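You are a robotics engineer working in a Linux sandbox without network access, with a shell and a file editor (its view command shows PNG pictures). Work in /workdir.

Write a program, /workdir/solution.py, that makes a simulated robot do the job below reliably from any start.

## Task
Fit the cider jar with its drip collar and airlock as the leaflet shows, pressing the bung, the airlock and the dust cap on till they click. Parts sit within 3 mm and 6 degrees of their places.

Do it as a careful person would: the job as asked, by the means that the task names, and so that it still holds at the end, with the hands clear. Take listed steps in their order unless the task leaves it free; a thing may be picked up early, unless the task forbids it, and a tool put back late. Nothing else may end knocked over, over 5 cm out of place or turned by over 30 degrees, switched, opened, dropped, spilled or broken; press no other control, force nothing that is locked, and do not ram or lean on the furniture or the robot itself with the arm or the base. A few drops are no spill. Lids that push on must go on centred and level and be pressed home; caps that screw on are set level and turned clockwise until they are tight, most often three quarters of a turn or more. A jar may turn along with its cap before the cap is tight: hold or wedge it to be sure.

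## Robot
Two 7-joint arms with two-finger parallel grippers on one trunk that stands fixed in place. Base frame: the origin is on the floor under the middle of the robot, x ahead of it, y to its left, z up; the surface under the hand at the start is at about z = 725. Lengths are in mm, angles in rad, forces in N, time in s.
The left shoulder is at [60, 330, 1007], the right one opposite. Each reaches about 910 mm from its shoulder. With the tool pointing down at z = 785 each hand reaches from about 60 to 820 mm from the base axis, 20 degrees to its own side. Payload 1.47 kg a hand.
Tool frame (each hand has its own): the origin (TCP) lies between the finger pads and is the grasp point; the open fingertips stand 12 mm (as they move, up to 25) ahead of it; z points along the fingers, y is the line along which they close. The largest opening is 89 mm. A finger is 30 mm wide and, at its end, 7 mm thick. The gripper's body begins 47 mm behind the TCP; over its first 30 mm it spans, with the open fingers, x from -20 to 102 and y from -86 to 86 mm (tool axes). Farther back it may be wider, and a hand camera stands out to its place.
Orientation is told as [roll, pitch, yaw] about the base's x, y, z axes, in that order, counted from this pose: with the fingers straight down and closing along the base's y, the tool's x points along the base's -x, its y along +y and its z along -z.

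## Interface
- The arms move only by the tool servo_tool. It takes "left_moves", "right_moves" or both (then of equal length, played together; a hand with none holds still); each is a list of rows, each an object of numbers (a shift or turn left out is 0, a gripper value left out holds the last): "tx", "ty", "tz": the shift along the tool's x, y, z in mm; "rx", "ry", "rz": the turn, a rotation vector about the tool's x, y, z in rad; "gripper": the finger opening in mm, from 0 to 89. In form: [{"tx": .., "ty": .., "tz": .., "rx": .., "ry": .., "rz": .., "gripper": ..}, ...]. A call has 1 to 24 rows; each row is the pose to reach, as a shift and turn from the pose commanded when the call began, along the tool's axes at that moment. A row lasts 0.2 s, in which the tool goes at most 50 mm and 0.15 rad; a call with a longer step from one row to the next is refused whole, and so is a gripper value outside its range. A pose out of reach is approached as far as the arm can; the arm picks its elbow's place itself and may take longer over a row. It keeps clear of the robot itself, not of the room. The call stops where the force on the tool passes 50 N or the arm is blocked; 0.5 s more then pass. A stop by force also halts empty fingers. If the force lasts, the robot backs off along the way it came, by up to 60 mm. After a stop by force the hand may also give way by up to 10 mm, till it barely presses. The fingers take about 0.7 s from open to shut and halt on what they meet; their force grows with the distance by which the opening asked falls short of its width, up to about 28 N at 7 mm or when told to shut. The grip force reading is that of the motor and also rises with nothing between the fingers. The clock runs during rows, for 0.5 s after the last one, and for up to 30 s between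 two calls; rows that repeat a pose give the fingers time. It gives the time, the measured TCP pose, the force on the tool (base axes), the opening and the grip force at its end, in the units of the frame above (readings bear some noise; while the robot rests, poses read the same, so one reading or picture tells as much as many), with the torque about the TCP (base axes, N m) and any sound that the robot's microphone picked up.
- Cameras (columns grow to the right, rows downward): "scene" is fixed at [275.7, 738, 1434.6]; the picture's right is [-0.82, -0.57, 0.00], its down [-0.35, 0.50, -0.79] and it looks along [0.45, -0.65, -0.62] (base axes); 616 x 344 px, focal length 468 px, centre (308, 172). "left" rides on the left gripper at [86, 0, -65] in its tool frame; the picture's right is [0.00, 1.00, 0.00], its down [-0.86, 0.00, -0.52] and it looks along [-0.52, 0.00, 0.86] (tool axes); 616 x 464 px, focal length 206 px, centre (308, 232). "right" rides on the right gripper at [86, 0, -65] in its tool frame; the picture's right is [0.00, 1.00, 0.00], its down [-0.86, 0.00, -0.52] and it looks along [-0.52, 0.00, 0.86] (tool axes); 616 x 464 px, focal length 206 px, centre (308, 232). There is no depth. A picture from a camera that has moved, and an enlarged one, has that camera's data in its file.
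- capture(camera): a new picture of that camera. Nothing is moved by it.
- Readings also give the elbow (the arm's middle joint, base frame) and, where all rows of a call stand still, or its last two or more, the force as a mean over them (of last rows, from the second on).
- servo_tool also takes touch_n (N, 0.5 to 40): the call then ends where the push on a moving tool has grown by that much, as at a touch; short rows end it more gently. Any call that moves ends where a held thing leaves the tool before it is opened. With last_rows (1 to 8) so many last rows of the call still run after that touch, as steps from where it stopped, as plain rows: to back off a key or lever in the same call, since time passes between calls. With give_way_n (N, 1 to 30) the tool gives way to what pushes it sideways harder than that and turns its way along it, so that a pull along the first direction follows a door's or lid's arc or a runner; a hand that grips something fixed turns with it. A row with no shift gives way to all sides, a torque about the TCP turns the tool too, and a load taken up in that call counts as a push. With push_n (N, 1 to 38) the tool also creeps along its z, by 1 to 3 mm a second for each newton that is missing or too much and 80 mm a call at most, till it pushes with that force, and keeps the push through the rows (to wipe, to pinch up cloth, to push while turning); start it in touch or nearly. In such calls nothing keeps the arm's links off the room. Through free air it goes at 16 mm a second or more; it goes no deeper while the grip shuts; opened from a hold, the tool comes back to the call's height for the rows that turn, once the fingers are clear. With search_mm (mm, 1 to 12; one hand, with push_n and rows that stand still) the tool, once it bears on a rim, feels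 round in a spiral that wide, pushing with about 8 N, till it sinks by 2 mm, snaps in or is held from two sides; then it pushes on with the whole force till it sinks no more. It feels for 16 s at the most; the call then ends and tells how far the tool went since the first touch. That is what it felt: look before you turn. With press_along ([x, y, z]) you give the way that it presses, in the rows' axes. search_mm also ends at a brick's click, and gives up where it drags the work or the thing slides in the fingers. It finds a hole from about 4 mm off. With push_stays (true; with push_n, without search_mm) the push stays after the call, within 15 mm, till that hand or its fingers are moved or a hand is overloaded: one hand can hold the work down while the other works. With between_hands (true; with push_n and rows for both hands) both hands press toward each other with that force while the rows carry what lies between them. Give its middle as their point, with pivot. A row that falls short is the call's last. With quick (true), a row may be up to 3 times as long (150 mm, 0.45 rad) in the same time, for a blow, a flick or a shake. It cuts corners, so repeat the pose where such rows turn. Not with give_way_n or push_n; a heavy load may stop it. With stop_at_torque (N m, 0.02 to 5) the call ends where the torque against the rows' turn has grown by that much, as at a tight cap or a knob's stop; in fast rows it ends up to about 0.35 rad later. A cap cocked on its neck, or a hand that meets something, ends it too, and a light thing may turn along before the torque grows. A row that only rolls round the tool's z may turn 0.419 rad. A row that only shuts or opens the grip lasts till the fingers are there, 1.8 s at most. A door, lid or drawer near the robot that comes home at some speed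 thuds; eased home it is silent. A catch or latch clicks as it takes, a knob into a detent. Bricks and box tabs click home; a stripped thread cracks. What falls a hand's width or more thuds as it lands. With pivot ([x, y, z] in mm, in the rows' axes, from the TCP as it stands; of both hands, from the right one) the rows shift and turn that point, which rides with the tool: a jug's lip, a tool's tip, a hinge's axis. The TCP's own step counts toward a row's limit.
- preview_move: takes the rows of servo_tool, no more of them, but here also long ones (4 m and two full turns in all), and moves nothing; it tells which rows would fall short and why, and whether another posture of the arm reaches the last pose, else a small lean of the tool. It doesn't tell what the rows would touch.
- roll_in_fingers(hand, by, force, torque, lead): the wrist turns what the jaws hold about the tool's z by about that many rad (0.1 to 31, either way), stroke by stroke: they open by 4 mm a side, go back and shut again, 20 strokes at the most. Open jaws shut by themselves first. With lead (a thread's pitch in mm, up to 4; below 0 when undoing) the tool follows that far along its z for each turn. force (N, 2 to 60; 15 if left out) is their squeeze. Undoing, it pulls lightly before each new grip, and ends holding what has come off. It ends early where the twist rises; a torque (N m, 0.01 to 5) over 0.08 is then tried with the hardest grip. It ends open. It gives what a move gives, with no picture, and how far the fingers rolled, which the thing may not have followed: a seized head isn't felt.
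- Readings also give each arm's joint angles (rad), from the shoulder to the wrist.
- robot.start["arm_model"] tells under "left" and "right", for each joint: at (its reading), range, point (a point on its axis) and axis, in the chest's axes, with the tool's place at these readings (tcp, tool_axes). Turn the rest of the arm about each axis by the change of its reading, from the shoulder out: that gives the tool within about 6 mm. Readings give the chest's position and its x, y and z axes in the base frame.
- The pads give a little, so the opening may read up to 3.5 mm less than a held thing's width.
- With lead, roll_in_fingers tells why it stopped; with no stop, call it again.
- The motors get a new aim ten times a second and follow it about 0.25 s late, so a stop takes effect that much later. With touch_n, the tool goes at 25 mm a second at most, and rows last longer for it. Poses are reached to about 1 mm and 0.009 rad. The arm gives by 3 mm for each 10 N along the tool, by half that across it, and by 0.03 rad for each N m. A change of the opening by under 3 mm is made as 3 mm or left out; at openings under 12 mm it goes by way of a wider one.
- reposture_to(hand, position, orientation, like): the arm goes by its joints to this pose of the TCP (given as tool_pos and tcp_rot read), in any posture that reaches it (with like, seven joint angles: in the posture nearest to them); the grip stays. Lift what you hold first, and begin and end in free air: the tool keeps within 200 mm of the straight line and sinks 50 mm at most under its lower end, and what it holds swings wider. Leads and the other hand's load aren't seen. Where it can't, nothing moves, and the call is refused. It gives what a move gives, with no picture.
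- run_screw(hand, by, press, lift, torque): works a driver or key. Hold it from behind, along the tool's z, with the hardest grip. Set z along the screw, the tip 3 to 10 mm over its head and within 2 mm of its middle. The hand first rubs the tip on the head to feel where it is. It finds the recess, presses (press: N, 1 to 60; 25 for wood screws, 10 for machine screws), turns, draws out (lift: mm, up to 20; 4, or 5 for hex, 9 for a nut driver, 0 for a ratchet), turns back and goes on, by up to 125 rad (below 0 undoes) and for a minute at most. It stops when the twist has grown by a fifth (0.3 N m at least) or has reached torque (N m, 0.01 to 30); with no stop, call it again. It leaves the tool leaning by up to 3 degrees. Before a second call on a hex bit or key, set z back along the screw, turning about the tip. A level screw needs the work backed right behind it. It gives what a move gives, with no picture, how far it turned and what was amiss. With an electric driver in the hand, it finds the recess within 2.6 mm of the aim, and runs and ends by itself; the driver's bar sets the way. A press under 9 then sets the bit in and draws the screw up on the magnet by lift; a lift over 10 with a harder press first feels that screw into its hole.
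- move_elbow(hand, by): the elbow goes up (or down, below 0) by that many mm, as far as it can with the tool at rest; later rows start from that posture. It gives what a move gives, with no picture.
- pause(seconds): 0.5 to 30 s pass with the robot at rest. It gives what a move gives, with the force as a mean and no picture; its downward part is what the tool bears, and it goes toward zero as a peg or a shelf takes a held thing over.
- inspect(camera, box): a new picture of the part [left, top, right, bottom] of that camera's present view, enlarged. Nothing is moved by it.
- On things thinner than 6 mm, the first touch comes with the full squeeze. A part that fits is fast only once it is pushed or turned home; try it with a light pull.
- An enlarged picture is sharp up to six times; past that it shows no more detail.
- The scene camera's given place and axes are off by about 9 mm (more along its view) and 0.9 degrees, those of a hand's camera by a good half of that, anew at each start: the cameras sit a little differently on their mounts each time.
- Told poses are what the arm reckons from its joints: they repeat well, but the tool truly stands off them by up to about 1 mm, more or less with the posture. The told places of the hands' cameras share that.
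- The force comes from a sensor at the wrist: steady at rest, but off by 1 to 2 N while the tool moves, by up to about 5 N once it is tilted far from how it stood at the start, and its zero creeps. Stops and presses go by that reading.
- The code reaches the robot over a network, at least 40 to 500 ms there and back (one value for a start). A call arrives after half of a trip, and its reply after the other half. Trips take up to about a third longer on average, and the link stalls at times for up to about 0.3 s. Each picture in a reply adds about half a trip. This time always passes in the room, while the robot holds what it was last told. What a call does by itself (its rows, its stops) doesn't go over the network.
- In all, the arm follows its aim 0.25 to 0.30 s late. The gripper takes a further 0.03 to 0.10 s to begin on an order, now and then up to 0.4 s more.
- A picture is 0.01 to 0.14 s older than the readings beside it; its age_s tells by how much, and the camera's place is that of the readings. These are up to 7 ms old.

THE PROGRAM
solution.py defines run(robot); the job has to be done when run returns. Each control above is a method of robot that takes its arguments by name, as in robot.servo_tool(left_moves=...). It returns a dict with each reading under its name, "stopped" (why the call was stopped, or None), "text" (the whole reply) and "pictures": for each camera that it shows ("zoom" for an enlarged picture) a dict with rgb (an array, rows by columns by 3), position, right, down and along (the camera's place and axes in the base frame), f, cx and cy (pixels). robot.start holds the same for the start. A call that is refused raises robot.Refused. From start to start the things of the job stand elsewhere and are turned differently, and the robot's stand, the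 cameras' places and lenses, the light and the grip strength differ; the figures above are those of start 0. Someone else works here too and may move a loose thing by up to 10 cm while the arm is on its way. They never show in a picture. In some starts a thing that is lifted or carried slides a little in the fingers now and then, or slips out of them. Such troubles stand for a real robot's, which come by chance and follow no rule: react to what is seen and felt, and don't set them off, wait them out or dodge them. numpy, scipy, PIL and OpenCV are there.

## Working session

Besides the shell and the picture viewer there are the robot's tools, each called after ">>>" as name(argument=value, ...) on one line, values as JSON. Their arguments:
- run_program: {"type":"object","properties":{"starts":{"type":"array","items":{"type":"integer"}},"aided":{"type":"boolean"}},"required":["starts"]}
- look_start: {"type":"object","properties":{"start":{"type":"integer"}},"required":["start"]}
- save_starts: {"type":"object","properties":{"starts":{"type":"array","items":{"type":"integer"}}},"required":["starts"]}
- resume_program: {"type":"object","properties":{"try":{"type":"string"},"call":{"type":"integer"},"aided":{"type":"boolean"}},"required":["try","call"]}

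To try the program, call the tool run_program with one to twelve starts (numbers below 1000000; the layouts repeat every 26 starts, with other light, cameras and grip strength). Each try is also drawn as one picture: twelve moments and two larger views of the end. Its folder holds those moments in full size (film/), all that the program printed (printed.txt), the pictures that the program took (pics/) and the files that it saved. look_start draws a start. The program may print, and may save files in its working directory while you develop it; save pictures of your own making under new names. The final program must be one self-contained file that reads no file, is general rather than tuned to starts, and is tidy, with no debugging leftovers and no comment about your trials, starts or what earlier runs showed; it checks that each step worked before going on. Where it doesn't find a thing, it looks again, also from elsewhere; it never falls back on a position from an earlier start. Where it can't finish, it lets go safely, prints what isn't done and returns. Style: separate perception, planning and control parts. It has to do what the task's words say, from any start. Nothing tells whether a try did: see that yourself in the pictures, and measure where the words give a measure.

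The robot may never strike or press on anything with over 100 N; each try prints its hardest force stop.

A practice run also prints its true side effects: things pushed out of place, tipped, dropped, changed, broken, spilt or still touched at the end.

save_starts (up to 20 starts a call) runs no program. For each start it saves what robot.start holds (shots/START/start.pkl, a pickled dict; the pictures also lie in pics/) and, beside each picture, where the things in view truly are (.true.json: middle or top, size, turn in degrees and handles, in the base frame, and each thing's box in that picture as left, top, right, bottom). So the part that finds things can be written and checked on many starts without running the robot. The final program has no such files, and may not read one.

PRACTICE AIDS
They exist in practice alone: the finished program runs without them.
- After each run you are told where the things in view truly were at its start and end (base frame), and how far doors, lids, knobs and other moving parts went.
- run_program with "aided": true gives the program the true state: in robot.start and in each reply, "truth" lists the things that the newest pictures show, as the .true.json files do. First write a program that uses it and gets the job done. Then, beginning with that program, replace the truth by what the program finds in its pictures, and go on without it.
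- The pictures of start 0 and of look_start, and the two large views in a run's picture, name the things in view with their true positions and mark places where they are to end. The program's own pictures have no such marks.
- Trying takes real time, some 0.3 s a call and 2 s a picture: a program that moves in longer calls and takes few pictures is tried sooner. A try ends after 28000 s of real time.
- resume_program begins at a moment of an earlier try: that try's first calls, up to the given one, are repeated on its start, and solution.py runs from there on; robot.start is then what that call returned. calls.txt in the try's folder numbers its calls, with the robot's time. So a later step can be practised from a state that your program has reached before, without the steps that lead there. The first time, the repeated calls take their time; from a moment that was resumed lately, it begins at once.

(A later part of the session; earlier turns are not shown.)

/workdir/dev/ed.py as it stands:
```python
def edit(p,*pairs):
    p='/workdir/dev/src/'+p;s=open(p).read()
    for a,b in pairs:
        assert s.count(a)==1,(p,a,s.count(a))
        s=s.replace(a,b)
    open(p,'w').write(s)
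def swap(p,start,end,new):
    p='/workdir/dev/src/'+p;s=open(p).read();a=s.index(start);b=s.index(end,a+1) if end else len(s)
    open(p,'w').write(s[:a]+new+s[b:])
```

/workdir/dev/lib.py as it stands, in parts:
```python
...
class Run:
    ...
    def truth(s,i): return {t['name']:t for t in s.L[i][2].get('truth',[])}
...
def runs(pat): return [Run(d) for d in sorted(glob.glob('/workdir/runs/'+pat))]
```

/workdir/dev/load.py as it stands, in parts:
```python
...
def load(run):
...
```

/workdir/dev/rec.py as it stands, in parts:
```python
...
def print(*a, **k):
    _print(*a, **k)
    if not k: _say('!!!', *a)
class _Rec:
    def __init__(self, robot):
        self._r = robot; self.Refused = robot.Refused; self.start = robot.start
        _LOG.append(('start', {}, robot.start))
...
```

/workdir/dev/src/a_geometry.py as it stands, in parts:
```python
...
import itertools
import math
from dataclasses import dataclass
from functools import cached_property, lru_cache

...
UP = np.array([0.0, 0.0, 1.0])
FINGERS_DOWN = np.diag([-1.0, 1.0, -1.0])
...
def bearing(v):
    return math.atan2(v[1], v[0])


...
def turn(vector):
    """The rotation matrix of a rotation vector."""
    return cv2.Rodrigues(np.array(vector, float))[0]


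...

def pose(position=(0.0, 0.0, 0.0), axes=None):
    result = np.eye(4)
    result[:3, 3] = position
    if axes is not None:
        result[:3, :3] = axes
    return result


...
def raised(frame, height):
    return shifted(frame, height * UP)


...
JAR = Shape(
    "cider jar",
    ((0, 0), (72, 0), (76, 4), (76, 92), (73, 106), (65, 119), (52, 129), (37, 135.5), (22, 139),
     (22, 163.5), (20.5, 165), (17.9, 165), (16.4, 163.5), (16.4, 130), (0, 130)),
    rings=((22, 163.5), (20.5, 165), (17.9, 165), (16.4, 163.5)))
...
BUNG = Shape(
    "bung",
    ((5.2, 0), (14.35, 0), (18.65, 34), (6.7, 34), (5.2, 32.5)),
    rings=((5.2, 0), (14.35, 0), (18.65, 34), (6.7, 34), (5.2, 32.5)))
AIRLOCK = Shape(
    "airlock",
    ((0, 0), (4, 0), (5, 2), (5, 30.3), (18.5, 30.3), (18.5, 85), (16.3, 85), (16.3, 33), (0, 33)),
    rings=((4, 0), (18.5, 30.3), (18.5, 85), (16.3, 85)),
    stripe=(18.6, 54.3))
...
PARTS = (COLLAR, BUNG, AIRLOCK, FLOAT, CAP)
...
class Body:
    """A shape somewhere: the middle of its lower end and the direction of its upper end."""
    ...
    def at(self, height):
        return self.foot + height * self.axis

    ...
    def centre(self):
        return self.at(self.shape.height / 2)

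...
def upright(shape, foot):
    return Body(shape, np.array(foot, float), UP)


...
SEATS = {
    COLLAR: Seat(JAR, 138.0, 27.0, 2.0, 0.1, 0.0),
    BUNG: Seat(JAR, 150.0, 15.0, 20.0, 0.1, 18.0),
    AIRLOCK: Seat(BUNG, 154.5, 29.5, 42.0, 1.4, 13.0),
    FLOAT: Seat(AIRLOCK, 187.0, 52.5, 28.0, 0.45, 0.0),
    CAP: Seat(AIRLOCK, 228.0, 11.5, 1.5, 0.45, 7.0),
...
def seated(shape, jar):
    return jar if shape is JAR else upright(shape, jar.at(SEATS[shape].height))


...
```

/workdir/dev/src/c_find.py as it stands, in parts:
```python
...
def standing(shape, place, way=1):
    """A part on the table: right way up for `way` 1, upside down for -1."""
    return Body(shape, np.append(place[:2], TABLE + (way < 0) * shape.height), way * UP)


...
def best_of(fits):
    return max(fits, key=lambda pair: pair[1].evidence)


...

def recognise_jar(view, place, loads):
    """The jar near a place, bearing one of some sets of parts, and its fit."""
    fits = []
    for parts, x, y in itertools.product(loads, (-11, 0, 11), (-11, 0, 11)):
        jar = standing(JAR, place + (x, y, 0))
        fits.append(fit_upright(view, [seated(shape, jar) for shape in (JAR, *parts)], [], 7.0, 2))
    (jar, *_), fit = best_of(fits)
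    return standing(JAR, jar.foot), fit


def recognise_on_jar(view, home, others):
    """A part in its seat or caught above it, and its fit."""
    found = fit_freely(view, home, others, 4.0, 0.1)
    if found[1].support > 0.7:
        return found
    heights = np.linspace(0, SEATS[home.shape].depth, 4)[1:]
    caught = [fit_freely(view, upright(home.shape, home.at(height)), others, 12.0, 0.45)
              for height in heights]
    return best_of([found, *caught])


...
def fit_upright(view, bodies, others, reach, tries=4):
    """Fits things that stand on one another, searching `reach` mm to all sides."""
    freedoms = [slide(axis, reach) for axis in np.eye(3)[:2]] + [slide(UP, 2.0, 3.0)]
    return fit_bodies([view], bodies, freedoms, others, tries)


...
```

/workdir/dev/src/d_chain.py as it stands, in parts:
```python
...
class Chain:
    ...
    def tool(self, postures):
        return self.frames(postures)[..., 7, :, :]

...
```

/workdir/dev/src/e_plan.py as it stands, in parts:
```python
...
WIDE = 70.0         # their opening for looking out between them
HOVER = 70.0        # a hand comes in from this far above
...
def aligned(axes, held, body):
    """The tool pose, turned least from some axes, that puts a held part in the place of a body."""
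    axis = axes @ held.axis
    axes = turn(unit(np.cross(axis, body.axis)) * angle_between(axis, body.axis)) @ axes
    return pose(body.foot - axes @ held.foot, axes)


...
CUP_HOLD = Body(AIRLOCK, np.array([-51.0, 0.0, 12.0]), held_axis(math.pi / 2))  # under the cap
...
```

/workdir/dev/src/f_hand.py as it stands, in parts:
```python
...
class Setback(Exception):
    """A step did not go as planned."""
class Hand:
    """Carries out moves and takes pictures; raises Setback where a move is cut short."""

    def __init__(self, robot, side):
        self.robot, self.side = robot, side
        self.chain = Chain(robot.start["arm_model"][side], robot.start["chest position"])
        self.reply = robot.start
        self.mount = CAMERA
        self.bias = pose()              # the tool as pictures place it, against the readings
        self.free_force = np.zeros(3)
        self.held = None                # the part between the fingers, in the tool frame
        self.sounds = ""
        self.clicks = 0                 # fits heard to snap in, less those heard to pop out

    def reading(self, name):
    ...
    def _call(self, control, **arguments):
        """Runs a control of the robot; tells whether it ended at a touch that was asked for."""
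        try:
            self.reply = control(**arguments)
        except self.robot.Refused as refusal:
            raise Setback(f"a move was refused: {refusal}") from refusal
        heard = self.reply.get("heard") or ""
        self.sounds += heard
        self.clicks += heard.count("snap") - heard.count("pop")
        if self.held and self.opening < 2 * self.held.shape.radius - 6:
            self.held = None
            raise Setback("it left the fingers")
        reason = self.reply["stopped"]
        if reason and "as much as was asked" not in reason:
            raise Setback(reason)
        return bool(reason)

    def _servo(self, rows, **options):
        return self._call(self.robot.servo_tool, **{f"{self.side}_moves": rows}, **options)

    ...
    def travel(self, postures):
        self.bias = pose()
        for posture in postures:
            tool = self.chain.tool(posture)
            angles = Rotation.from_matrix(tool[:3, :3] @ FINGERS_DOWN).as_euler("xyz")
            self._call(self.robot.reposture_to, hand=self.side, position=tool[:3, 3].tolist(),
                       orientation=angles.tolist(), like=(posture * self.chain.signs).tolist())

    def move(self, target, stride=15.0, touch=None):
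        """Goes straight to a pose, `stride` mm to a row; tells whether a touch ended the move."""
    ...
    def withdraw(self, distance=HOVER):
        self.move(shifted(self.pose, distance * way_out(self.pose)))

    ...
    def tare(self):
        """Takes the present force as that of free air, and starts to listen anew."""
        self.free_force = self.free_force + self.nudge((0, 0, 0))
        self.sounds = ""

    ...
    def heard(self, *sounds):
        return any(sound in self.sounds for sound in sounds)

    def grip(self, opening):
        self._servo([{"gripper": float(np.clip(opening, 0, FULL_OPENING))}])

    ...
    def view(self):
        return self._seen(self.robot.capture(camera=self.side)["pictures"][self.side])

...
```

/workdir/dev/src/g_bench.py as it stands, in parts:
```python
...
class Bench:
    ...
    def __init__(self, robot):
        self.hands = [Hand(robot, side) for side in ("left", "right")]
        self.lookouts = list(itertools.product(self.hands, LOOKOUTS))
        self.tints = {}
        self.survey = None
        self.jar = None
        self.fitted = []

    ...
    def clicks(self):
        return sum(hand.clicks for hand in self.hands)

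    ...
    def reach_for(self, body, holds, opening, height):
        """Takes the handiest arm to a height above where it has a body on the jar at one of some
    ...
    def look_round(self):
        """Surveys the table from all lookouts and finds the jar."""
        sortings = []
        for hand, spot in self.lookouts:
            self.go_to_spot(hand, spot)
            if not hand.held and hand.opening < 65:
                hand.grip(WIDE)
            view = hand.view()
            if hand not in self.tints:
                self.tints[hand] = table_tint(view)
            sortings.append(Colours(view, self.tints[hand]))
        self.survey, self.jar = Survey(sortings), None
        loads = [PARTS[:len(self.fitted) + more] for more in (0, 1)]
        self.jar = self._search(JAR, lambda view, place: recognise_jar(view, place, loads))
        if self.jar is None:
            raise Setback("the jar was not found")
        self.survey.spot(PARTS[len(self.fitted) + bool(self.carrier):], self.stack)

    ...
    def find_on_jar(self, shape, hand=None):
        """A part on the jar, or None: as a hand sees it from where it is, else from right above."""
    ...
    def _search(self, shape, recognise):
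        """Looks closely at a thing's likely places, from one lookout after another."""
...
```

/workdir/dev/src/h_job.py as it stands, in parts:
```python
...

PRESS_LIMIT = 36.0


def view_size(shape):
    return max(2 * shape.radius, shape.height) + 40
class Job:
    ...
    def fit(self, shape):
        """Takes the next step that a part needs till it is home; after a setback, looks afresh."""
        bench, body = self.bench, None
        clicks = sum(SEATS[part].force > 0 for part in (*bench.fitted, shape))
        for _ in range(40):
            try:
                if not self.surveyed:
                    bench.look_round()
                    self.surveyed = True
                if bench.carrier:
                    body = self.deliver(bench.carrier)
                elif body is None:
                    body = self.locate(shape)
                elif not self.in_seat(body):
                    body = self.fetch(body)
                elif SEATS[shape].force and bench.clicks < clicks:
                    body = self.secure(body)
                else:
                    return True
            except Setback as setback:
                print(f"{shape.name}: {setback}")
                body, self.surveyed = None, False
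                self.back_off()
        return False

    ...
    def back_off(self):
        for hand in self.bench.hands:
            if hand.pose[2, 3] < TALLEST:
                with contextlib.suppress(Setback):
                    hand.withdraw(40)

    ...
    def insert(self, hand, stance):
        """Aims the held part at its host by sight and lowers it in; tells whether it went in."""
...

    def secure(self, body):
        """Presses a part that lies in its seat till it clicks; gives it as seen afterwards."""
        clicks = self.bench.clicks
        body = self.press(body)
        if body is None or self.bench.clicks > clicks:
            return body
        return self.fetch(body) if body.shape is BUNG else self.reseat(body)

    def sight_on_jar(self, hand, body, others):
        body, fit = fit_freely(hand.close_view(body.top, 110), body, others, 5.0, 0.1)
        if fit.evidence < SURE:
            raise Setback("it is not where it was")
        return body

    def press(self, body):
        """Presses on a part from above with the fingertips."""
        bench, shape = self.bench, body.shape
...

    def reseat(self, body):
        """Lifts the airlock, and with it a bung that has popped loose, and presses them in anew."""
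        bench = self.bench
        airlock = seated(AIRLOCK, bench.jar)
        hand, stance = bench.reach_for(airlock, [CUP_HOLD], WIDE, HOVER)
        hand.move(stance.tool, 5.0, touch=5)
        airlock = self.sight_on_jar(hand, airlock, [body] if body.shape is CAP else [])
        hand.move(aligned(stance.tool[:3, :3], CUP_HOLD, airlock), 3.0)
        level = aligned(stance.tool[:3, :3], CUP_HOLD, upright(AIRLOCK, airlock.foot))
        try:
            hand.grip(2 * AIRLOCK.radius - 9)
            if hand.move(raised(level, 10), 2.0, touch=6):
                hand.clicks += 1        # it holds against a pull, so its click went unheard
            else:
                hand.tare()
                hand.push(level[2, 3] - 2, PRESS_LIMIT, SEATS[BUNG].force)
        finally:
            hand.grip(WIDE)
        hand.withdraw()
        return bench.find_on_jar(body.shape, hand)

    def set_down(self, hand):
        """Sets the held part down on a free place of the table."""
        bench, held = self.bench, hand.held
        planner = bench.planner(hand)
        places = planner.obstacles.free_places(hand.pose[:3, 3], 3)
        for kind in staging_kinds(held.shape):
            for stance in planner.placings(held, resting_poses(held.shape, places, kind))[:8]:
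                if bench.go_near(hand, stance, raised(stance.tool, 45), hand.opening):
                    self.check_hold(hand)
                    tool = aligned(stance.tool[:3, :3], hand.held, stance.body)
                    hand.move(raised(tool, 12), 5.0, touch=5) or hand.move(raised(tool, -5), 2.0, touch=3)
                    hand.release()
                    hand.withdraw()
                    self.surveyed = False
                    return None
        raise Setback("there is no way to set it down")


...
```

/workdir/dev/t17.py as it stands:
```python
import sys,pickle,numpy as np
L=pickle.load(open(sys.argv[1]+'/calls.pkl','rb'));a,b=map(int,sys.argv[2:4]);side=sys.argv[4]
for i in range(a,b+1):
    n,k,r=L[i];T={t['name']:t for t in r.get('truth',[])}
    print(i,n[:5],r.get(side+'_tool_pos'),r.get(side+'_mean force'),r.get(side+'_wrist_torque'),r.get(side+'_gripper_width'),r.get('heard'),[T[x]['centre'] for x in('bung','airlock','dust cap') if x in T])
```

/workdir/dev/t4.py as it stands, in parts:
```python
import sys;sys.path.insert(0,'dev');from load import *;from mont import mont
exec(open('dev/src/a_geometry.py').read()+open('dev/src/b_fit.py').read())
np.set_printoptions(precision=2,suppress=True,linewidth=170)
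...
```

```bash
cd /workdir; python3 dev/t17.py runs/036_start10 190 203 left; python3 dev/t17.py runs/036_start10 396 435 right; sed -n 280,325p runs/036_start7/trace.txt | cut -c1-160; sed -n 855,900p runs/036_start7/trace.txt | cut -c1-170; tail -5 runs/036_start7/printed.txt
```

```text
190 servo [632.6, 188.4, 992.2] [-0.43, -0.13, -0.15] [0.04, -0.07, 0.0] 28.1 None [[628.0, 194.0, 890.0], [630.0, 191.0, 919.0], [499.0, -14.0, 732.0]]
191 servo [632.7, 188.3, 992.3] [-0.5, -0.03, -0.03] [0.03, -0.02, 0.0] 28.1 None [[628.0, 194.0, 890.0], [630.0, 191.0, 919.0], [499.0, -14.0, 732.0]]
192 servo [632.9, 188.5, 987.9] None [-0.04, -0.04, 0.01] 28.1 None [[628.0, 194.0, 890.0], [630.0, 191.0, 919.0], [499.0, -14.0, 732.0]]
193 servo [632.9, 188.5, 987.7] [-0.33, 0.38, 1.48] [0.02, -0.02, 0.0] 28.1 None [[628.0, 194.0, 890.0], [630.0, 191.0, 919.0], [499.0, -14.0, 732.0]]
194 servo [632.9, 188.6, 987.4] [-0.69, 0.84, 4.1] [0.1, 0.0, 0.0] 28.1 None [[628.0, 194.0, 890.0], [630.0, 192.0, 919.0], [499.0, -14.0, 732.0]]
195 servo [632.3, 189.0, 987.2] [0.15, 0.61, 5.2] [0.09, 0.02, 0.0] 28.1 None [[628.0, 194.0, 889.0], [630.0, 192.0, 919.0], [499.0, -14.0, 732.0]]
196 servo [632.4, 189.1, 987.0] [-0.73, 1.19, 6.54] [0.14, 0.01, 0.01] 28.5 None [[628.0, 194.0, 889.0], [630.0, 192.0, 919.0], [499.0, -14.0, 732.0]]
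197 servo [632.6, 189.3, 986.8] [-1.1, 1.37, 7.84] [0.17, 0.01, 0.01] 28.5 None [[628.0, 194.0, 889.0], [630.0, 192.0, 919.0], [499.0, -14.0, 732.0]]
198 servo [632.7, 190.7, 986.3] [-0.58, 1.64, 9.58] [0.21, 0.0, 0.0] 28.9 None [[628.0, 194.0, 889.0], [630.0, 192.0, 919.0], [499.0, -14.0, 732.0]]
199 servo [632.6, 190.7, 986.1] [-1.11, 2.11, 11.32] [0.21, 0.02, 0.0] 28.9 None [[628.0, 194.0, 889.0], [630.0, 192.0, 919.0], [499.0, -14.0, 732.0]]
200 servo [632.2, 191.0, 985.9] [-0.34, 1.41, 12.47] [0.21, 0.03, 0.0] 28.9 None [[628.0, 194.0, 889.0], [630.0, 192.0, 918.0], [499.0, -14.0, 732.0]]
201 servo [632.0, 191.4, 985.5] [-0.62, 1.38, 13.76] [0.2, 0.04, 0.0] 28.9 None [[628.0, 194.0, 889.0], [630.0, 192.0, 918.0], [499.0, -14.0, 732.0]]
202 servo [632.6, 192.1, 988.8] [-2.21, 1.67, 16.1] [0.04, 0.02, 0.0] 28.1 snap [[630.0, 193.0, 892.0], [630.0, 193.0, 922.0], [499.0, -14.0, 732.0]]
203 servo [632.4, 191.9, 1027.7] [-0.32, 0.08, -0.3] [0.01, -0.02, 0.0] 28.1 None [[630.0, 193.0, 892.0], [630.0, 193.0, 922.0], [499.0, -14.0, 732.0]]
396 servo [617.7, 178.0, 991.5] [0.23, 0.22, 1.1] [-0.2, 0.16, 0.0] 0.0 None [[630.0, 193.0, 889.0], [630.0, 193.0, 919.0], [630.0, 193.0, 957.0]]
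397 servo [617.6, 178.1, 985.4] None [-0.18, 0.15, 0.02] 0.0 None [[630.0, 193.0, 889.0], [630.0, 193.0, 919.0], [630.0, 193.0, 957.0]]
398 servo [616.7, 177.5, 984.9] [0.53, 0.48, 3.47] [-0.15, 0.13, 0.05] 0.0 None [[630.0, 193.0, 889.0], [629.0, 193.0, 919.0], [629.0, 192.0, 957.0]]
399 servo [616.8, 177.5, 984.7] [0.07, 0.09, 4.88] [-0.12, 0.1, 0.05] 0.0 None [[630.0, 193.0, 889.0], [629.0, 193.0, 919.0], [629.0, 192.0, 957.0]]
400 servo [616.9, 177.5, 984.5] [-0.15, -0.1, 5.78] [-0.11, 0.1, 0.06] 0.0 None [[630.0, 193.0, 889.0], [629.0, 193.0, 919.0], [629.0, 192.0, 957.0]]
401 servo [616.6, 177.3, 984.4] [0.49, 0.47, 6.61] [-0.1, 0.08, 0.03] 0.0 None [[630.0, 193.0, 889.0], [629.0, 193.0, 919.0], [629.0, 192.0, 957.0]]
402 servo [616.6, 176.8, 984.2] [0.56, 0.52, 8.29] [-0.08, 0.03, 0.01] 0.0 None [[630.0, 193.0, 889.0], [629.0, 192.0, 918.0], [629.0, 192.0, 957.0]]
403 servo [616.9, 176.9, 984.2] [-0.38, -0.35, 8.65] [-0.08, 0.05, 0.0] 0.0 None [[630.0, 193.0, 889.0], [629.0, 193.0, 918.0], [629.0, 192.0, 957.0]]
404 servo [616.8, 176.8, 984.0] [0.31, 0.28, 9.2] [-0.05, 0.03, 0.05] 0.0 None [[630.0, 193.0, 889.0], [629.0, 192.0, 918.0], [629.0, 192.0, 957.0]]
405 servo [616.8, 176.7, 984.0] [0.24, 0.12, 9.23] [-0.07, 0.04, 0.0] 0.0 None [[630.0, 193.0, 889.0], [629.0, 192.0, 918.0], [629.0, 192.0, 956.0]]
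406 servo [616.7, 176.5, 983.8] [0.29, 0.25, 9.97] [-0.06, 0.03, 0.02] 0.0 None [[630.0, 193.0, 889.0], [629.0, 192.0, 918.0], [629.0, 192.0, 956.0]]
407 servo [616.7, 176.4, 983.8] [0.24, 0.11, 10.04] [-0.04, 0.02, 0.03] 0.0 None [[630.0, 193.0, 888.0], [629.0, 192.0, 918.0], [629.0, 192.0, 956.0]]
408 servo [616.5, 176.4, 983.5] [0.17, 0.15, 10.73] [-0.03, 0.0, 0.02] 0.0 None [[630.0, 193.0, 888.0], [629.0, 192.0, 918.0], [629.0, 192.0, 956.0]]
409 servo [616.6, 176.3, 983.5] [0.13, 0.06, 10.74] [-0.04, 0.02, 0.01] 0.0 None [[630.0, 193.0, 888.0], [629.0, 192.0, 918.0], [629.0, 192.0, 956.0]]
410 servo [616.6, 176.1, 983.3] [0.04, 0.06, 11.5] [-0.04, 0.02, 0.03] 0.0 None [[630.0, 193.0, 888.0], [629.0, 192.0, 918.0], [629.0, 191.0, 956.0]]
411 servo [616.7, 176.1, 983.3] [0.05, 0.02, 11.48] [-0.05, 0.02, 0.01] 0.0 None [[630.0, 193.0, 888.0], [629.0, 192.0, 918.0], [629.0, 191.0, 956.0]]
412 servo [616.8, 176.0, 983.1] [-0.09, -0.05, 12.28] [-0.03, 0.0, -0.01] 0.0 None [[630.0, 193.0, 888.0], [630.0, 192.0, 918.0], [630.0, 191.0, 956.0]]
413 servo [616.9, 175.9, 983.1] [0.0, -0.06, 12.25] [-0.01, -0.01, 0.01] 0.0 None [[630.0, 193.0, 888.0], [630.0, 192.0, 918.0], [630.0, 191.0, 956.0]]
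414 servo [616.8, 175.6, 982.8] [0.82, 0.86, 12.97] [-0.01, -0.02, 0.0] 0.0 None [[630.0, 193.0, 888.0], [629.0, 192.0, 918.0], [629.0, 191.0, 956.0]]
415 servo [616.8, 175.7, 982.7] [0.31, -0.31, 13.3] [-0.03, -0.03, -0.05] 0.0 None [[630.0, 193.0, 888.0], [629.0, 192.0, 918.0], [629.0, 191.0, 956.0]]
416 servo [617.0, 175.6, 982.6] [-0.47, -0.32, 14.12] [-0.01, -0.02, -0.02] 0.0 None [[630.0, 193.0, 888.0], [630.0, 192.0, 918.0], [630.0, 191.0, 956.0]]
417 servo [616.7, 175.5, 982.4] [0.91, -0.04, 14.9] [0.03, -0.08, -0.01] 0.0 None [[630.0, 193.0, 888.0], [629.0, 192.0, 917.0], [629.0, 191.0, 956.0]]
418 servo [616.6, 175.0, 982.2] [0.43, 0.36, 15.83] [0.01, -0.03, 0.05] 0.0 None [[630.0, 193.0, 888.0], [629.0, 192.0, 917.0], [629.0, 190.0, 955.0]]
419 servo [616.5, 174.9, 982.0] [0.42, -0.57, 17.44] [0.05, -0.11, -0.03] 0.0 None [[630.0, 193.0, 888.0], [629.0, 192.0, 917.0], [629.0, 190.0, 955.0]]
420 servo [616.5, 174.6, 981.8] [0.03, -0.07, 18.41] [0.05, -0.07, 0.0] 0.0 None [[630.0, 193.0, 887.0], [629.0, 192.0, 917.0], [629.0, 190.0, 955.0]]
421 servo [616.5, 174.5, 981.7] [0.26, -0.7, 19.35] [0.04, -0.09, 0.0] 0.0 None [[630.0, 193.0, 887.0], [629.0, 192.0, 917.0], [629.0, 190.0, 955.0]]
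422 servo [616.9, 174.3, 981.5] [-0.32, -0.54, 20.95] [0.1, -0.11, 0.01] 0.0 None [[630.0, 193.0, 887.0], [630.0, 192.0, 917.0], [630.0, 190.0, 955.0]]
423 servo [616.6, 174.0, 981.3] [0.87, -0.29, 22.07] [0.09, -0.13, 0.0] 0.0 None [[630.0, 193.0, 887.0], [629.0, 192.0, 917.0], [629.0, 190.0, 955.0]]
424 servo [616.3, 173.8, 981.2] [0.89, -0.34, 23.06] [0.11, -0.16, 0.02] 0.0 None [[630.0, 193.0, 887.0], [629.0, 191.0, 917.0], [629.0, 190.0, 955.0]]
425 servo [616.3, 173.3, 981.0] [0.24, -0.03, 24.72] [0.12, -0.16, 0.01] 0.0 None [[630.0, 193.0, 887.0], [629.0, 191.0, 917.0], [629.0, 189.0, 955.0]]
426 servo [616.2, 173.2, 980.9] [0.38, -0.71, 25.87] [0.11, -0.16, 0.01] 0.0 None [[630.0, 193.0, 887.0], [629.0, 191.0, 917.0], [629.0, 189.0, 955.0]]
427 servo [616.2, 173.0, 980.7] [0.22, -0.87, 26.75] [0.14, -0.2, -0.01] 0.0 None [[630.0, 193.0, 887.0], [629.0, 191.0, 916.0], [629.0, 189.0, 955.0]]
428 servo [616.2, 172.9, 980.5] [0.02, -1.12, 28.28] [0.16, -0.23, -0.02] 0.0 None [[630.0, 193.0, 887.0], [629.0, 191.0, 916.0], [629.0, 189.0, 954.0]]
429 servo [615.8, 172.5, 980.2] [0.96, -0.29, 29.17] [0.18, -0.24, -0.01] 0.0 None [[630.0, 193.0, 887.0], [629.0, 191.0, 916.0], [629.0, 189.0, 954.0]]
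430 servo [615.6, 172.1, 980.0] [0.94, -0.36, 30.13] [0.19, -0.27, -0.01] 0.0 None [[630.0, 193.0, 887.0], [629.0, 191.0, 916.0], [629.0, 188.0, 954.0]]
431 servo [615.6, 171.7, 979.9] [0.47, -0.77, 31.91] [0.19, -0.26, 0.0] 0.0 None [[630.0, 193.0, 886.0], [629.0, 191.0, 916.0], [629.0, 188.0, 954.0]]
432 servo [615.7, 171.3, 979.8] [0.16, -0.29, 32.8] [0.22, -0.31, -0.07] 0.0 None [[630.0, 193.0, 886.0], [629.0, 191.0, 916.0], [629.0, 188.0, 954.0]]
433 servo [615.8, 171.3, 979.6] [0.39, -0.95, 33.69] [0.21, -0.29, -0.01] 0.0 None [[630.0, 193.0, 886.0], [629.0, 191.0, 916.0], [629.0, 188.0, 954.0]]
434 servo [616.0, 171.2, 980.5] [0.08, -1.2, 35.12] [-0.19, 0.18, 0.04] 0.0 None [[630.0, 193.0, 886.0], [630.0, 191.0, 916.0], [630.0, 188.0, 954.0]]
435 servo [610.6, 177.4, 1017.7] [-0.02, 0.14, 1.11] [-0.17, 0.16, 0.02] 0.0 None [[630.0, 193.0, 886.0], [630.0, 191.0, 916.0], [630.0, 188.0, 954.0]]
397       nudge [-0.15  0.15 -1.5 ] at [567.03 -30.58 982.69] F [-0.49  0.49 37.74]
398     <<  stopped in row 3 (left hand): the held thing left the tool; 
398 !!! airlock: stopped in row 3 (left hand): the held thing left the tool; the commanded pose is now the measured one
398 back_off t=544 real 945
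399 look_round t=546 real 946
402       grip left 70.0 -> 69.6 0.0
426     recognise_jar cider jar [568.11 -35.11 807.5 ] [0. 0. 1.] sup 0.54 n 572 ev 54  ERR [-0.89 -2.11  0.5 ] 4.8s
426 find_on_jar airlock t=578 real 993
427       grip right 70.0 -> 70.3 0.1
430     recognise_on_jar airlock [568.26 -32.66 914.91] [-0.02  0.03  1.  ] sup 0.84 n 237 ev 93  ERR [ 0.26 -0.66 -1.09] 0.3s
430 fetch airlock t=588 real 1003
433       grip left 51.0 -> 50.9 0.1
437 pick left  t=602 real 1019
438     refit_resting airlock [567.52 -32.46 916.85] [-0.02  0.03  1.  ] sup 0.82 n 233 ev 87  ERR [-0.48 -0.46  0.85] 0.3s
440     refit_resting airlock [567.55 -32.43 916.7 ] [-0.02  0.03  1.  ] sup 0.79 n 235 ev 80  ERR [-0.45 -0.43  0.7 ] 0.3s
442       grip left 28.0 -> 36.8 22.8
443     << pop 
444     fit_in_hand airlock [566.18 -30.79 984.77] [-0.03  0.04  1.  ] sup 0.86 n 208 ev 85 shift [-2.23  0.27 -1.33] turn 0.6 ERR [-0.82  0.21  0.77] 0.2s
444 deliver left t=611 real 1033
446     fit_in_hand airlock [568.4  -34.01 974.49] [0. 0. 1.] sup 0.86 n 207 ev 85 shift [-0.    0.03  0.01] turn 0.0 ERR [-0.6  -0.01  1.49] 0.2s
446 insert left  t=612 real 1036
447     fit_upright bung [566.49 -32.15 890.79] [0. 0. 1.] sup 0.58 n 213 ev 27  ERR [-1.51 -0.15  4.79] 0.4s
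449     fit_in_hand airlock [566.66 -32.31 961.3 ] [-0. -0.  1.] sup 0.87 n 207 ev 86 shift [ 0.   -0.01  0.04] turn 0.0 ERR [-0.34 -0.31  1.3 ] 0.3s
449     fit_upright bung [566.33 -32.13 890.88] [0. 0. 1.] sup 0.68 n 205 ev 47  ERR [-1.67 -0.13  4.88] 0.5s
451     fit_in_hand airlock [566.26 -32.36 956.13] [0. 0. 1.] sup 0.87 n 207 ev 87 shift [-0.    0.02 -0.01] turn 0.0 ERR [-0.74 -0.36  1.13] 0.2s
451     fit_upright bung [566.07 -32.02 890.6 ] [0. 0. 1.] sup 0.68 n 205 ev 47  ERR [-1.93 -0.02  4.6 ] 0.2s
452 lower left  t=618 real 1050
453       nudge [0. 0. 0.] at [558.11 -26.74 975.05] F [ 0.4  -0.56  0.12]
455       nudge [-0.18  0.13 -1.5 ] at [557.91 -26.94 942.35] F [ 1.85 -1.76  1.12]
456       nudge [ 0.22 -0.26 -1.5 ] at [558.41 -26.74 941.65] F [ 0.1  -0.35  3.21]
457       nudge [-0.16  0.05 -1.5 ] at [558.11 -26.44 941.65] F [ 0.65 -0.94  4.86]
458       nudge [-0.04 -0.08 -1.5 ] at [558.31 -26.54 941.65] F [-0.88  0.22  6.83]
459       nudge [-0.38  0.18 -1.5 ] at [558.11 -26.34 941.55] F [-0.56  0.05  9.2 ]
460       nudge [-0.31  0.14 -1.5 ] at [558.11 -26.24 941.55] F [-0.63  0.07 10.45]
461       nudge [-0.32  0.15 -1.5 ] at [558.01 -26.34 941.35] F [-0.55  1.03 12.89]
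462       nudge [-0.3   0.36 -1.5 ] at [557.71 -26.24 941.25] F [-0.07 -0.17 13.88]
463       nudge [-0.09  0.01 -0.6 ] at [557.7  -26.24 941.25] F [-0.11 -0.13 13.91]
464       nudge [-0.1   0.02 -0.6 ] at [557.4  -26.24 941.15] F [ 0.44  0.15 14.71]
465       nudge [ 0.02  0.09 -0.6 ] at [557.4  -26.14 941.05] F [-0.33 -0.12 15.8 ]
466       nudge [-0.15  0.03 -0.6 ] at [557.4  -26.14 941.05] F [-0.28 -0.15 15.82]
467       nudge [-0.13  0.02 -0.6 ] at [557.3  -26.14 940.85] F [-0.1   0.45 16.9 ]
468       nudge [-0.1   0.15 -0.6 ] at [557.2  -26.24 940.85] F [-0.11  0.44 16.87]
469     << snap 
469       nudge [-0.1   0.15 -0.6 ] at [557.5  -26.44 939.95] F [-0.14 -0.25 17.26]
470       grip left 51.0 -> 50.4 0.0
471 find_on_jar airlock left t=645 real 1102
1330       nudge [-0.45  0.21 -1.5 ] at [564.15 -31.25 984.09] F [-0.29 -0.45 33.7 ]
1331       nudge [-0.25  0.03 -1.5 ] at [563.95 -31.04 983.99] F [-0.51 -0.22 34.93]
1332       nudge [-0.29  0.08 -1.5 ] at [563.85 -30.94 983.89] F [-0.94  0.09 36.07]
1333       nudge [ 2.37 -3.84 34.3 ] at [564.07 -31.86 985.99] F [ 0.39 -0.32  0.16]
1335       grip left 70.0 -> 70.0 0.1
1335 find_on_jar airlock left t=1826 real 3342
1336     recognise_on_jar airlock [566.65 -31.32 916.61] [-0.03  0.02  1.  ] sup 0.88 n 234 ev 100  ERR [ 0.65 -0.32  0.61] 0.3s
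1336 reseat airlock t=1826 real 3343
1337       grip left 70.0 -> 70.0 0.0
1344     fit_freely airlock [565.83 -31.11 917.19] [-0.02  0.02  1.  ] sup 0.85 n 245 ev 98  ERR [-0.17 -0.11  1.19] 0.3s
1346       grip left 28.0 -> 36.4 27.8
1347     <<  stopped in row 4 (left hand): the force on the tool changed 
1348       grip left 70.0 -> 70.3 0.1
1349 find_on_jar airlock left t=1848 real 3371
1350     recognise_on_jar airlock [565.88 -31.18 917.43] [-0.01  0.01  1.  ] sup 0.85 n 243 ev 96  ERR [-0.12 -0.18  1.43] 0.3s
1350 find_on_table float t=1848 real 3372
1358     recognise_part float [ 617.72 -190.25  744.35] [0. 0. 1.] sup 0.88 n 151 ev 65  ERR [ 0.72 -0.25 -0.65] 1.5s
1358 fetch float t=1859 real 3389
1359       grip right 39.0 -> 39.1 0.0
1361 pick right  t=1866 real 3398
1362     refit_resting float [ 617.55 -190.78  744.3 ] [0. 0. 1.] sup 0.94 n 150 ev 73  ERR [ 0.55 -0.78 -0.7 ] 0.1s
1364     refit_resting float [ 617.8  -190.59  744.55] [0. 0. 1.] sup 0.92 n 150 ev 70  ERR [ 0.8  -0.59 -0.45] 0.1s
1366       grip right 16.0 -> 24.8 28.2
1368     fit_in_hand float [ 616.72 -190.45  813.96] [ 0. -0.  1.] sup 0.93 n 125 ev 61 shift [ 0.08 -0.23 -0.22] turn 0.0 ERR [ 0.72 -0.45 -1.04] 0.1s
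1368 deliver right t=1875 real 3413
1371     fit_in_hand float [ 546.3   -47.99 1005.9 ] [ 0. -0.  1.] sup 0.91 n 126 ev 58 shift [ 0.05 -0.02  0.01] turn 0.1 ERR [ 0.3   0.01 -1.1 ] 0.1s
1371 insert right  t=1878 real 3422
1372     fit_upright airlock [570.17 -29.79 921.64] [0. 0. 1.] sup 0.45 n 233 ev 1  ERR [4.17 1.21 5.64] 0.2s
1372 !!! float: the jar is not where it was
1372 back_off t=1878 real 3423
1372 look_round t=1878 real 3423
1397     recognise_jar cider jar [567.09 -32.11 807.5 ] [0. 0. 1.] sup 0.49 n 742 ev 33  ERR [ 0.09 -0.11  0.5 ] 5.3s
1397 deliver right t=1908 real 3508
1400     fit_in_hand float [ 546.36  -46.71 1008.39] [0.01 0.   1.  ] sup 0.92 n 121 ev 57 shift [-0.16  0.01 -2.89] turn 0.7 ERR [ 0.36 -0.71 -0.61] 0.2s
1400 insert right  t=1918 real 3526
1401     fit_upright airlock [567.67 -30.35 919.94] [0. 0. 1.] sup 0.46 n 234 ev 3  ERR [1.67 0.65 3.94] 0.2s
1401 !!! float: the jar is not where it was
1401 back_off t=1918 real 3527
1401 look_round t=1918 real 3527
1426     recognise_jar cider jar [566.88 -32.28 807.5 ] [0. 0. 1.] sup 0.50 n 741 ev 39  ERR [-0.12 -0.28  0.5 ] 5.8s
1426 deliver right t=1950 real 3616
1429     fit_in_hand float [ 546.36  -46.77 1005.68] [-0. -0.  1.] sup 0.89 n 121 ev 54 shift [-0.08  0.01 -0.13] turn 0.1 ERR [ 0.36 -0.77 -0.32] 0.1s
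1429 insert right  t=1960 real 3634
1430     fit_upright airlock [574.1  -27.9  922.13] [0. 0. 1.] sup 0.51 n 230 ev 13  ERR [8.1  3.1  6.13] 0.2s
1430 !!! float: the jar is not where it was
1430 back_off t=1960 real 3635
float: it was not found
float: it was not found
float: it was not found
float: it was not found
Not fitted: float, dust cap.
```

```bash
cd /workdir; for f in runs/0{29,30,31,32,34}_*/trace.txt; do echo $f; grep recognise_jar $f | awk '{for(i=1;i<=NF;i++) if($i=="sup") printf "%s:%s/%s ", $1,$(i+1),$(i+3)}' | cut -c1-300; echo; done 2>/dev/null; ls runs | tail -30
```

```text
runs/029_start0/trace.txt
46:0.83/269 

runs/029_start1/trace.txt
45:0.82/269 

runs/029_start10/trace.txt
47:0.86/269 

runs/029_start11/trace.txt
47:0.96/269 158:0.80/543 200:0.79/573 242:0.79/545 291:0.79/543 333:0.78/544 376:0.81/544 418:0.79/544 460:0.81/544 502:0.79/544 544:0.80/544 604:0.79/544 646:0.79/545 688:0.79/544 737:0.80/544 

runs/029_start2/trace.txt
47:0.88/269 

runs/029_start3/trace.txt
47:0.91/269 86:0.91/269 

runs/029_start4/trace.txt
46:0.90/269 191:0.72/579 242:0.73/579 280:0.72/579 318:0.71/579 356:0.72/579 400:0.72/579 441:0.70/580 479:0.70/579 516:0.72/580 561:0.70/581 598:0.71/579 636:0.72/580 677:0.72/579 715:0.71/579 

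runs/029_start5/trace.txt
46:0.85/269 193:0.75/579 235:0.58/579 266:0.53/579 297:0.64/579 

runs/029_start6/trace.txt
49:0.92/269 227:0.61/736 262:0.67/737 297:0.67/738 332:0.68/737 367:0.68/736 402:0.68/735 437:0.68/737 472:0.60/735 507:0.67/737 542:0.68/737 577:0.68/736 613:0.67/737 653:0.69/735 689:0.67/738 

runs/029_start7/trace.txt
41:0.91/269 

runs/029_start8/trace.txt
47:0.92/269 221:0.57/746 257:0.59/745 293:0.57/746 329:0.58/745 365:0.57/748 401:0.58/748 437:0.59/748 474:0.59/746 510:0.58/746 546:0.58/745 583:0.58/745 619:0.59/746 655:0.52/748 691:0.59/748 

runs/029_start9/trace.txt
48:0.90/269 159:0.72/602 247:0.71/708 

runs/030_*/trace.txt

runs/031_*/trace.txt

runs/032_*/trace.txt

runs/034_*/trace.txt

027_start43
027_start44
027_start45
027_start46
027_start47
027_start48
027_start49
027_start50
027_start51
028_start0
029_start0
029_start1
029_start10
029_start11
029_start2
029_start3
029_start4
029_start5
029_start6
029_start7
029_start8
029_start9
030_start8
031_start8
032_start5
033_start22
034_start22
035_start8
036_start10
036_start7
```

```bash
cd /workdir; python3 - <<'E'
import cv2,numpy as np
fs=['runs/036_start10/o347_fit_freely.jpg','runs/036_start10/o466_recognise_jar.jpg','runs/036_start7/o280_recognise_jar.jpg','runs/036_start7/o1344_fit_freely.jpg']
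ims=[cv2.resize(cv2.imread(f),(616,464)) for f in fs]
cv2.imwrite('dev/a.png',np.vstack([np.hstack(ims[:2]),np.hstack(ims[2:])]))
E
```

```text
(no output)
```

View /workdir/dev/a.png

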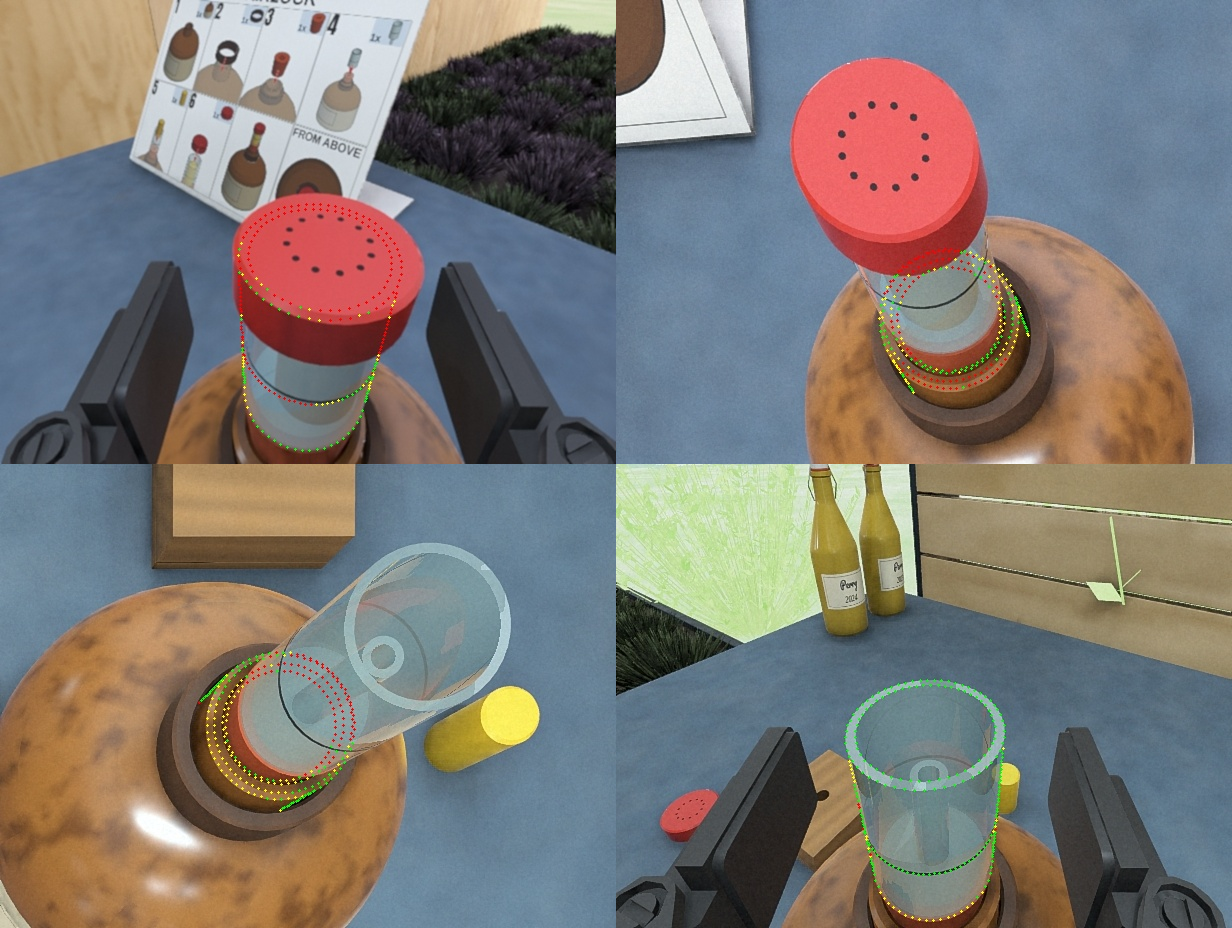

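```bash
cd /workdir; python3 - <<'E'
import pickle,glob
for d in glob.glob('runs/0[23][0-9]_start*'):
    try: L=pickle.load(open(d+'/calls.pkl','rb'))
    except Exception: continue
    for i,(n,k,r) in enumerate(L):
        if n in('inspect','capture') and (r.get('heard') or 'heard' in r.get('text','')): print(d,i,n,r.get('heard'))
print([ (n,list(r.keys())) for n,k,r in L if n=='inspect'][0])
E
cat > /tmp/e.py <<'E'
import sys; sys.path.insert(0,'/workdir/dev')
from ed import *
edit('a_geometry.py',('''def pose(position=''','''def roll_pitch_yaw(axes):
    yaw = bearing(axes[:, 0])
    rest = turn(-yaw * UP) @ axes
    return [math.atan2(-rest[1, 2], rest[1, 1]), math.atan2(-rest[2, 0], rest[0, 0]), yaw]


def pose(position='''))
swap('c_find.py','def recognise_jar','def recognise_on_jar','''def recognise_jar(view, place, load, others):
    """The jar near a place and its fit; it bears some parts, and others that may hide it."""
    fits = []
    for x, y in itertools.product((-11, 0, 11), repeat=2):
        jar = standing(JAR, place + (x, y, 0))
        fits.append(fit_upright(view, [seated(shape, jar) for shape in (JAR, *load)],
                                [seated(shape, jar) for shape in others], 7.0, 2))
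    (jar, *_), fit = best_of(fits)
    return standing(JAR, jar.foot), fit


''')
edit('f_hand.py',
('''    def __init__(self, robot, side):
        self.robot, self.side = robot, side''','''    def __init__(self, robot, side, sounds):
        self.robot, self.side = robot, side
        self.sounds = sounds            # every snap and pop that either hand has heard'''),
('''        self.sounds = ""
        self.clicks = 0                 # fits heard to snap in, less those heard to pop out
''','''        self.earlier = 0                # so many of the sounds came before the present push
'''),
('''        heard = self.reply.get("heard") or ""
        self.sounds += heard
        self.clicks += heard.count("snap") - heard.count("pop")
''','''        self.sounds += re.findall("snap|pop", self.reply.get("heard") or "")
'''),
('''        reason = self.reply["stopped"]
        if reason and "as much as was asked" not in reason:
            raise Setback(reason)
        return bool(reason)
''','''        reason = self.reply["stopped"]
        if not reason or ("left the tool" in reason and not self.held):     # it was only pressed on
            return False
        if "as much as was asked" not in reason:
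            raise Setback(reason)
        return True
'''),
('''            angles = Rotation.from_matrix(tool[:3, :3] @ FINGERS_DOWN).as_euler("xyz")
''',''),
('''orientation=angles.tolist(), like=(posture * self.chain.signs).tolist())''','''orientation=roll_pitch_yaw(tool[:3, :3] @ FINGERS_DOWN),
                       like=(posture * self.chain.signs).tolist())'''),
('''        self.sounds = ""

    def push''','''        self.earlier = len(self.sounds)

    def push'''),
('''any(sound in self.sounds for sound in sounds)''','''any(sound in self.sounds[self.earlier:] for sound in sounds)'''))
edit('a_geometry.py',('import math\n','import math\nimport re\n'))
edit('g_bench.py',
('''        self.hands = [Hand(robot, side) for side in ("left", "right")]''','''        self.sounds = []
        self.hands = [Hand(robot, side, self.sounds) for side in ("left", "right")]'''),
('''        return sum(hand.clicks for hand in self.hands)''','''        """How many fits have snapped in and not popped out again."""
        return self.sounds.count("snap") - self.sounds.count("pop")'''),
('''        loads = [PARTS[:len(self.fitted) + more] for more in (0, 1)]
        self.jar = self._search(JAR, lambda view, place: recognise_jar(view, place, loads))''','''        firm = self.fitted[:1]
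        unsure = PARTS[len(firm):len(self.fitted) + 1]
        self.jar = self._search(JAR, lambda view, place: recognise_jar(view, place, firm, unsure))'''))
edit('h_job.py',
('''        bench, body = self.bench, None
        clicks''','''        bench, body, setbacks = self.bench, None, 0
        clicks'''),
('for _ in range(40):','for _ in range(30):'),
('''                body, self.surveyed = None, False
                self.back_off()
''','''                body, self.surveyed, setbacks = None, False, setbacks + 1
                self.back_off()
                if setbacks == MOST_SETBACKS:
                    break
'''),
('PRESS_LIMIT = 36.0\n','PRESS_LIMIT = 36.0\nMOST_SETBACKS = 8       # for one part\nSUNK = 2.7              # a part this far under its seat stands on a loose bung\n'))
swap('h_job.py','    def secure','    def sight_on_jar','''    def secure(self, body):
        """Makes a part that lies in its seat click; gives it as seen afterwards."""
        bench, shape = self.bench, body.shape
        steps = [self.press, self.fetch if shape is BUNG else self.reseat]
        loose = bench.sounds[-1:] == ["pop"] or self.sinkage(body) > SUNK
        for step in steps[::-1] if loose else steps:
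            heard = len(bench.sounds)
            body = step(body)
            if body is None or len(bench.sounds) > heard:
                break
        return body

    def sinkage(self, body):
        return seated(body.shape, self.bench.jar).centre[2] - body.centre[2]

''')
swap('h_job.py','    def reseat','    def set_down','''    def reseat(self, body):
        """Lifts the airlock, and with it a bung that has popped loose, and presses them in anew."""
        bench, shape = self.bench, body.shape
        hand, stance = bench.reach_for(seated(AIRLOCK, bench.jar), [CUP_HOLD], WIDE, HOVER)
        hand.move(stance.tool, 5.0, touch=5)
        body = self.sight_on_jar(hand, body, [])
        airlock = Body(AIRLOCK, body.at(SEATS[AIRLOCK].height - SEATS[shape].height), body.axis)
        sinkage, axes = self.sinkage(airlock), stance.tool[:3, :3]
        hand.move(aligned(axes, CUP_HOLD, airlock), 3.0)
        home = aligned(axes, CUP_HOLD, upright(AIRLOCK, airlock.foot + sinkage * UP))
        try:
            hand.grip(2 * AIRLOCK.radius - 9)
            if not hand.move(raised(home, 8), 2.0, touch=12 if sinkage > SUNK else 6):
                hand.tare()
                hand.push(home[2, 3] - 6, PRESS_LIMIT, SEATS[BUNG].force)
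        finally:
            hand.grip(WIDE)
        hand.withdraw()
        return bench.find_on_jar(shape, hand)

''')
E
python3 /tmp/e.py; dev/build.sh dev/rec.py
cat > dev/t23.py <<'E'
exec(open('/workdir/dev/lib.py').read())
import time
for R in runs('029_start[4568]')+runs('029_start11')+runs('036_start*'):
    n=0
    for i,b,sup,cnt,err in R.fits('recognise_jar'):
        T=R.truth(i)
        if err is None or np.hypot(*err[:2])>12 or 'drip collar' not in T: continue
        on=[s for s in PARTS if s.name in T and T[s.name]['centre'][2]>850]
        n+=1
        if n>4: break
        fitted=on[:-1] if n%2 else on
        firm=fitted[:1];t=time.time()
        j,fit=recognise_jar(R.view(i),np.append(b.foot[:2]+(6,-7),845),firm,PARTS[len(firm):len(fitted)+1])
        print(R.d[-11:],i,len(on),len(fitted),'old %.2f/%d'%(sup,cnt),err[:2],'new %.2f/%d ev %.0f'%(fit.support,fit.count,fit.evidence),(j.centre-b.centre+err)[:2],'%.1fs'%(time.time()-t))
E
OMP_NUM_THREADS=1 python3 dev/t23.py
```

```text
('inspect', ['stopped', 'text', '3.60 times; it has an f, cx and cy of its own', 'truth', 'pictures'])
built
/029_start4 46 0 0 old 0.90/269 [-0.06 -1.24] new 0.90/269 ev 122 [-0.06 -1.24] 0.7s
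/029_start4 191 2 2 old 0.72/579 [ 0.54 -1.12] new 0.75/334 ev 101 [ 1.04 -1.42] 1.6s
/029_start4 242 2 1 old 0.73/579 [ 0.91 -1.53] new 0.68/437 ev 101 [ 1.1  -1.65] 1.4s
/029_start4 280 2 2 old 0.72/579 [ 0.45 -1.26] new 0.66/434 ev 93 [ 0.87 -1.43] 1.7s
/029_start5 46 0 0 old 0.85/269 [-0.08 -1.94] new 0.85/269 ev 107 [-0.1  -1.95] 0.7s
/029_start5 193 2 2 old 0.75/579 [ 0.93 -1.75] new 0.71/448 ev 118 [ 1.06 -1.72] 1.5s
/029_start5 235 2 1 old 0.58/579 [-0.86 -2.28] new 0.59/446 ev 63 [-0.2  -2.69] 1.3s
/029_start5 266 2 2 old 0.53/579 [-0.28 -2.42] new 0.62/341 ev 58 [ 0.35 -2.35] 1.5s
/029_start6 49 0 0 old 0.92/269 [-0.3   1.47] new 0.93/260 ev 125 [-0.3   1.47] 0.6s
/029_start6 227 3 3 old 0.61/736 [-0.1  0.6] new 0.64/436 ev 83 [-0.19  0.07] 1.5s
/029_start6 262 3 2 old 0.67/737 [-0.36  1.56] new 0.63/435 ev 78 [-0.51  0.8 ] 1.6s
/029_start6 297 3 3 old 0.67/738 [0.03 1.1 ] new 0.69/345 ev 83 [0.08 0.04] 1.6s
/029_start8 47 0 0 old 0.92/269 [-0.24 -0.82] new 0.92/269 ev 126 [-0.2 -0.8] 0.7s
/029_start8 221 3 3 old 0.57/746 [-0.31 -0.92] new 0.64/446 ev 86 [-0.15 -1.23] 1.6s
/029_start8 257 3 2 old 0.59/745 [-0.46 -0.79] new 0.66/446 ev 93 [-0.53 -1.11] 1.7s
/029_start8 293 3 3 old 0.57/746 [-0.39 -1.27] new 0.65/445 ev 87 [-0.12 -1.52] 1.3s
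029_start11 47 0 0 old 0.96/269 [-1.06  0.18] new 0.96/269 ev 138 [-1.06  0.17] 0.4s
029_start11 158 2 2 old 0.80/543 [-1.08  0.01] new 0.74/344 ev 99 [-1.21 -0.  ] 1.0s
029_start11 200 2 1 old 0.79/573 [-1.18  0.14] new 0.75/415 ev 126 [-1.29  0.15] 0.9s
029_start11 242 2 2 old 0.79/545 [-1.17  0.32] new 0.72/342 ev 94 [-1.28  0.3 ] 1.0s
036_start10 46 0 0 old 0.86/269 [ 3.02 -0.23] new 0.87/269 ev 112 [ 3.03 -0.24] 0.4s
036_start10 231 3 3 old 0.65/751 [ 3.18 -1.04] new 0.67/356 ev 79 [ 3.42 -0.77] 1.0s
036_start10 381 5 4 old 0.55/785 [ 2.28 -0.35] new 0.68/368 ev 84 [4.34 0.01] 1.1s
036_start10 466 5 5 old 0.44/794 [ 3.15 -0.99] new 0.67/384 ev 84 [ 3.86 -0.73] 1.7s
/036_start7 41 0 0 old 0.89/269 [-0.2  -0.12] new 0.90/269 ev 122 [-0.19 -0.11] 0.7s
/036_start7 280 3 3 old 0.52/581 [ 0.74 -1.13] new 0.69/360 ev 86 [ 0.59 -0.93] 1.7s
/036_start7 353 3 2 old 0.51/581 [ 0.68 -0.92] new 0.67/354 ev 78 [ 0.67 -0.95] 1.7s
/036_start7 426 3 3 old 0.54/572 [-0.89 -2.11] new 0.62/353 ev 60 [-0.88 -2.64] 1.6s
```

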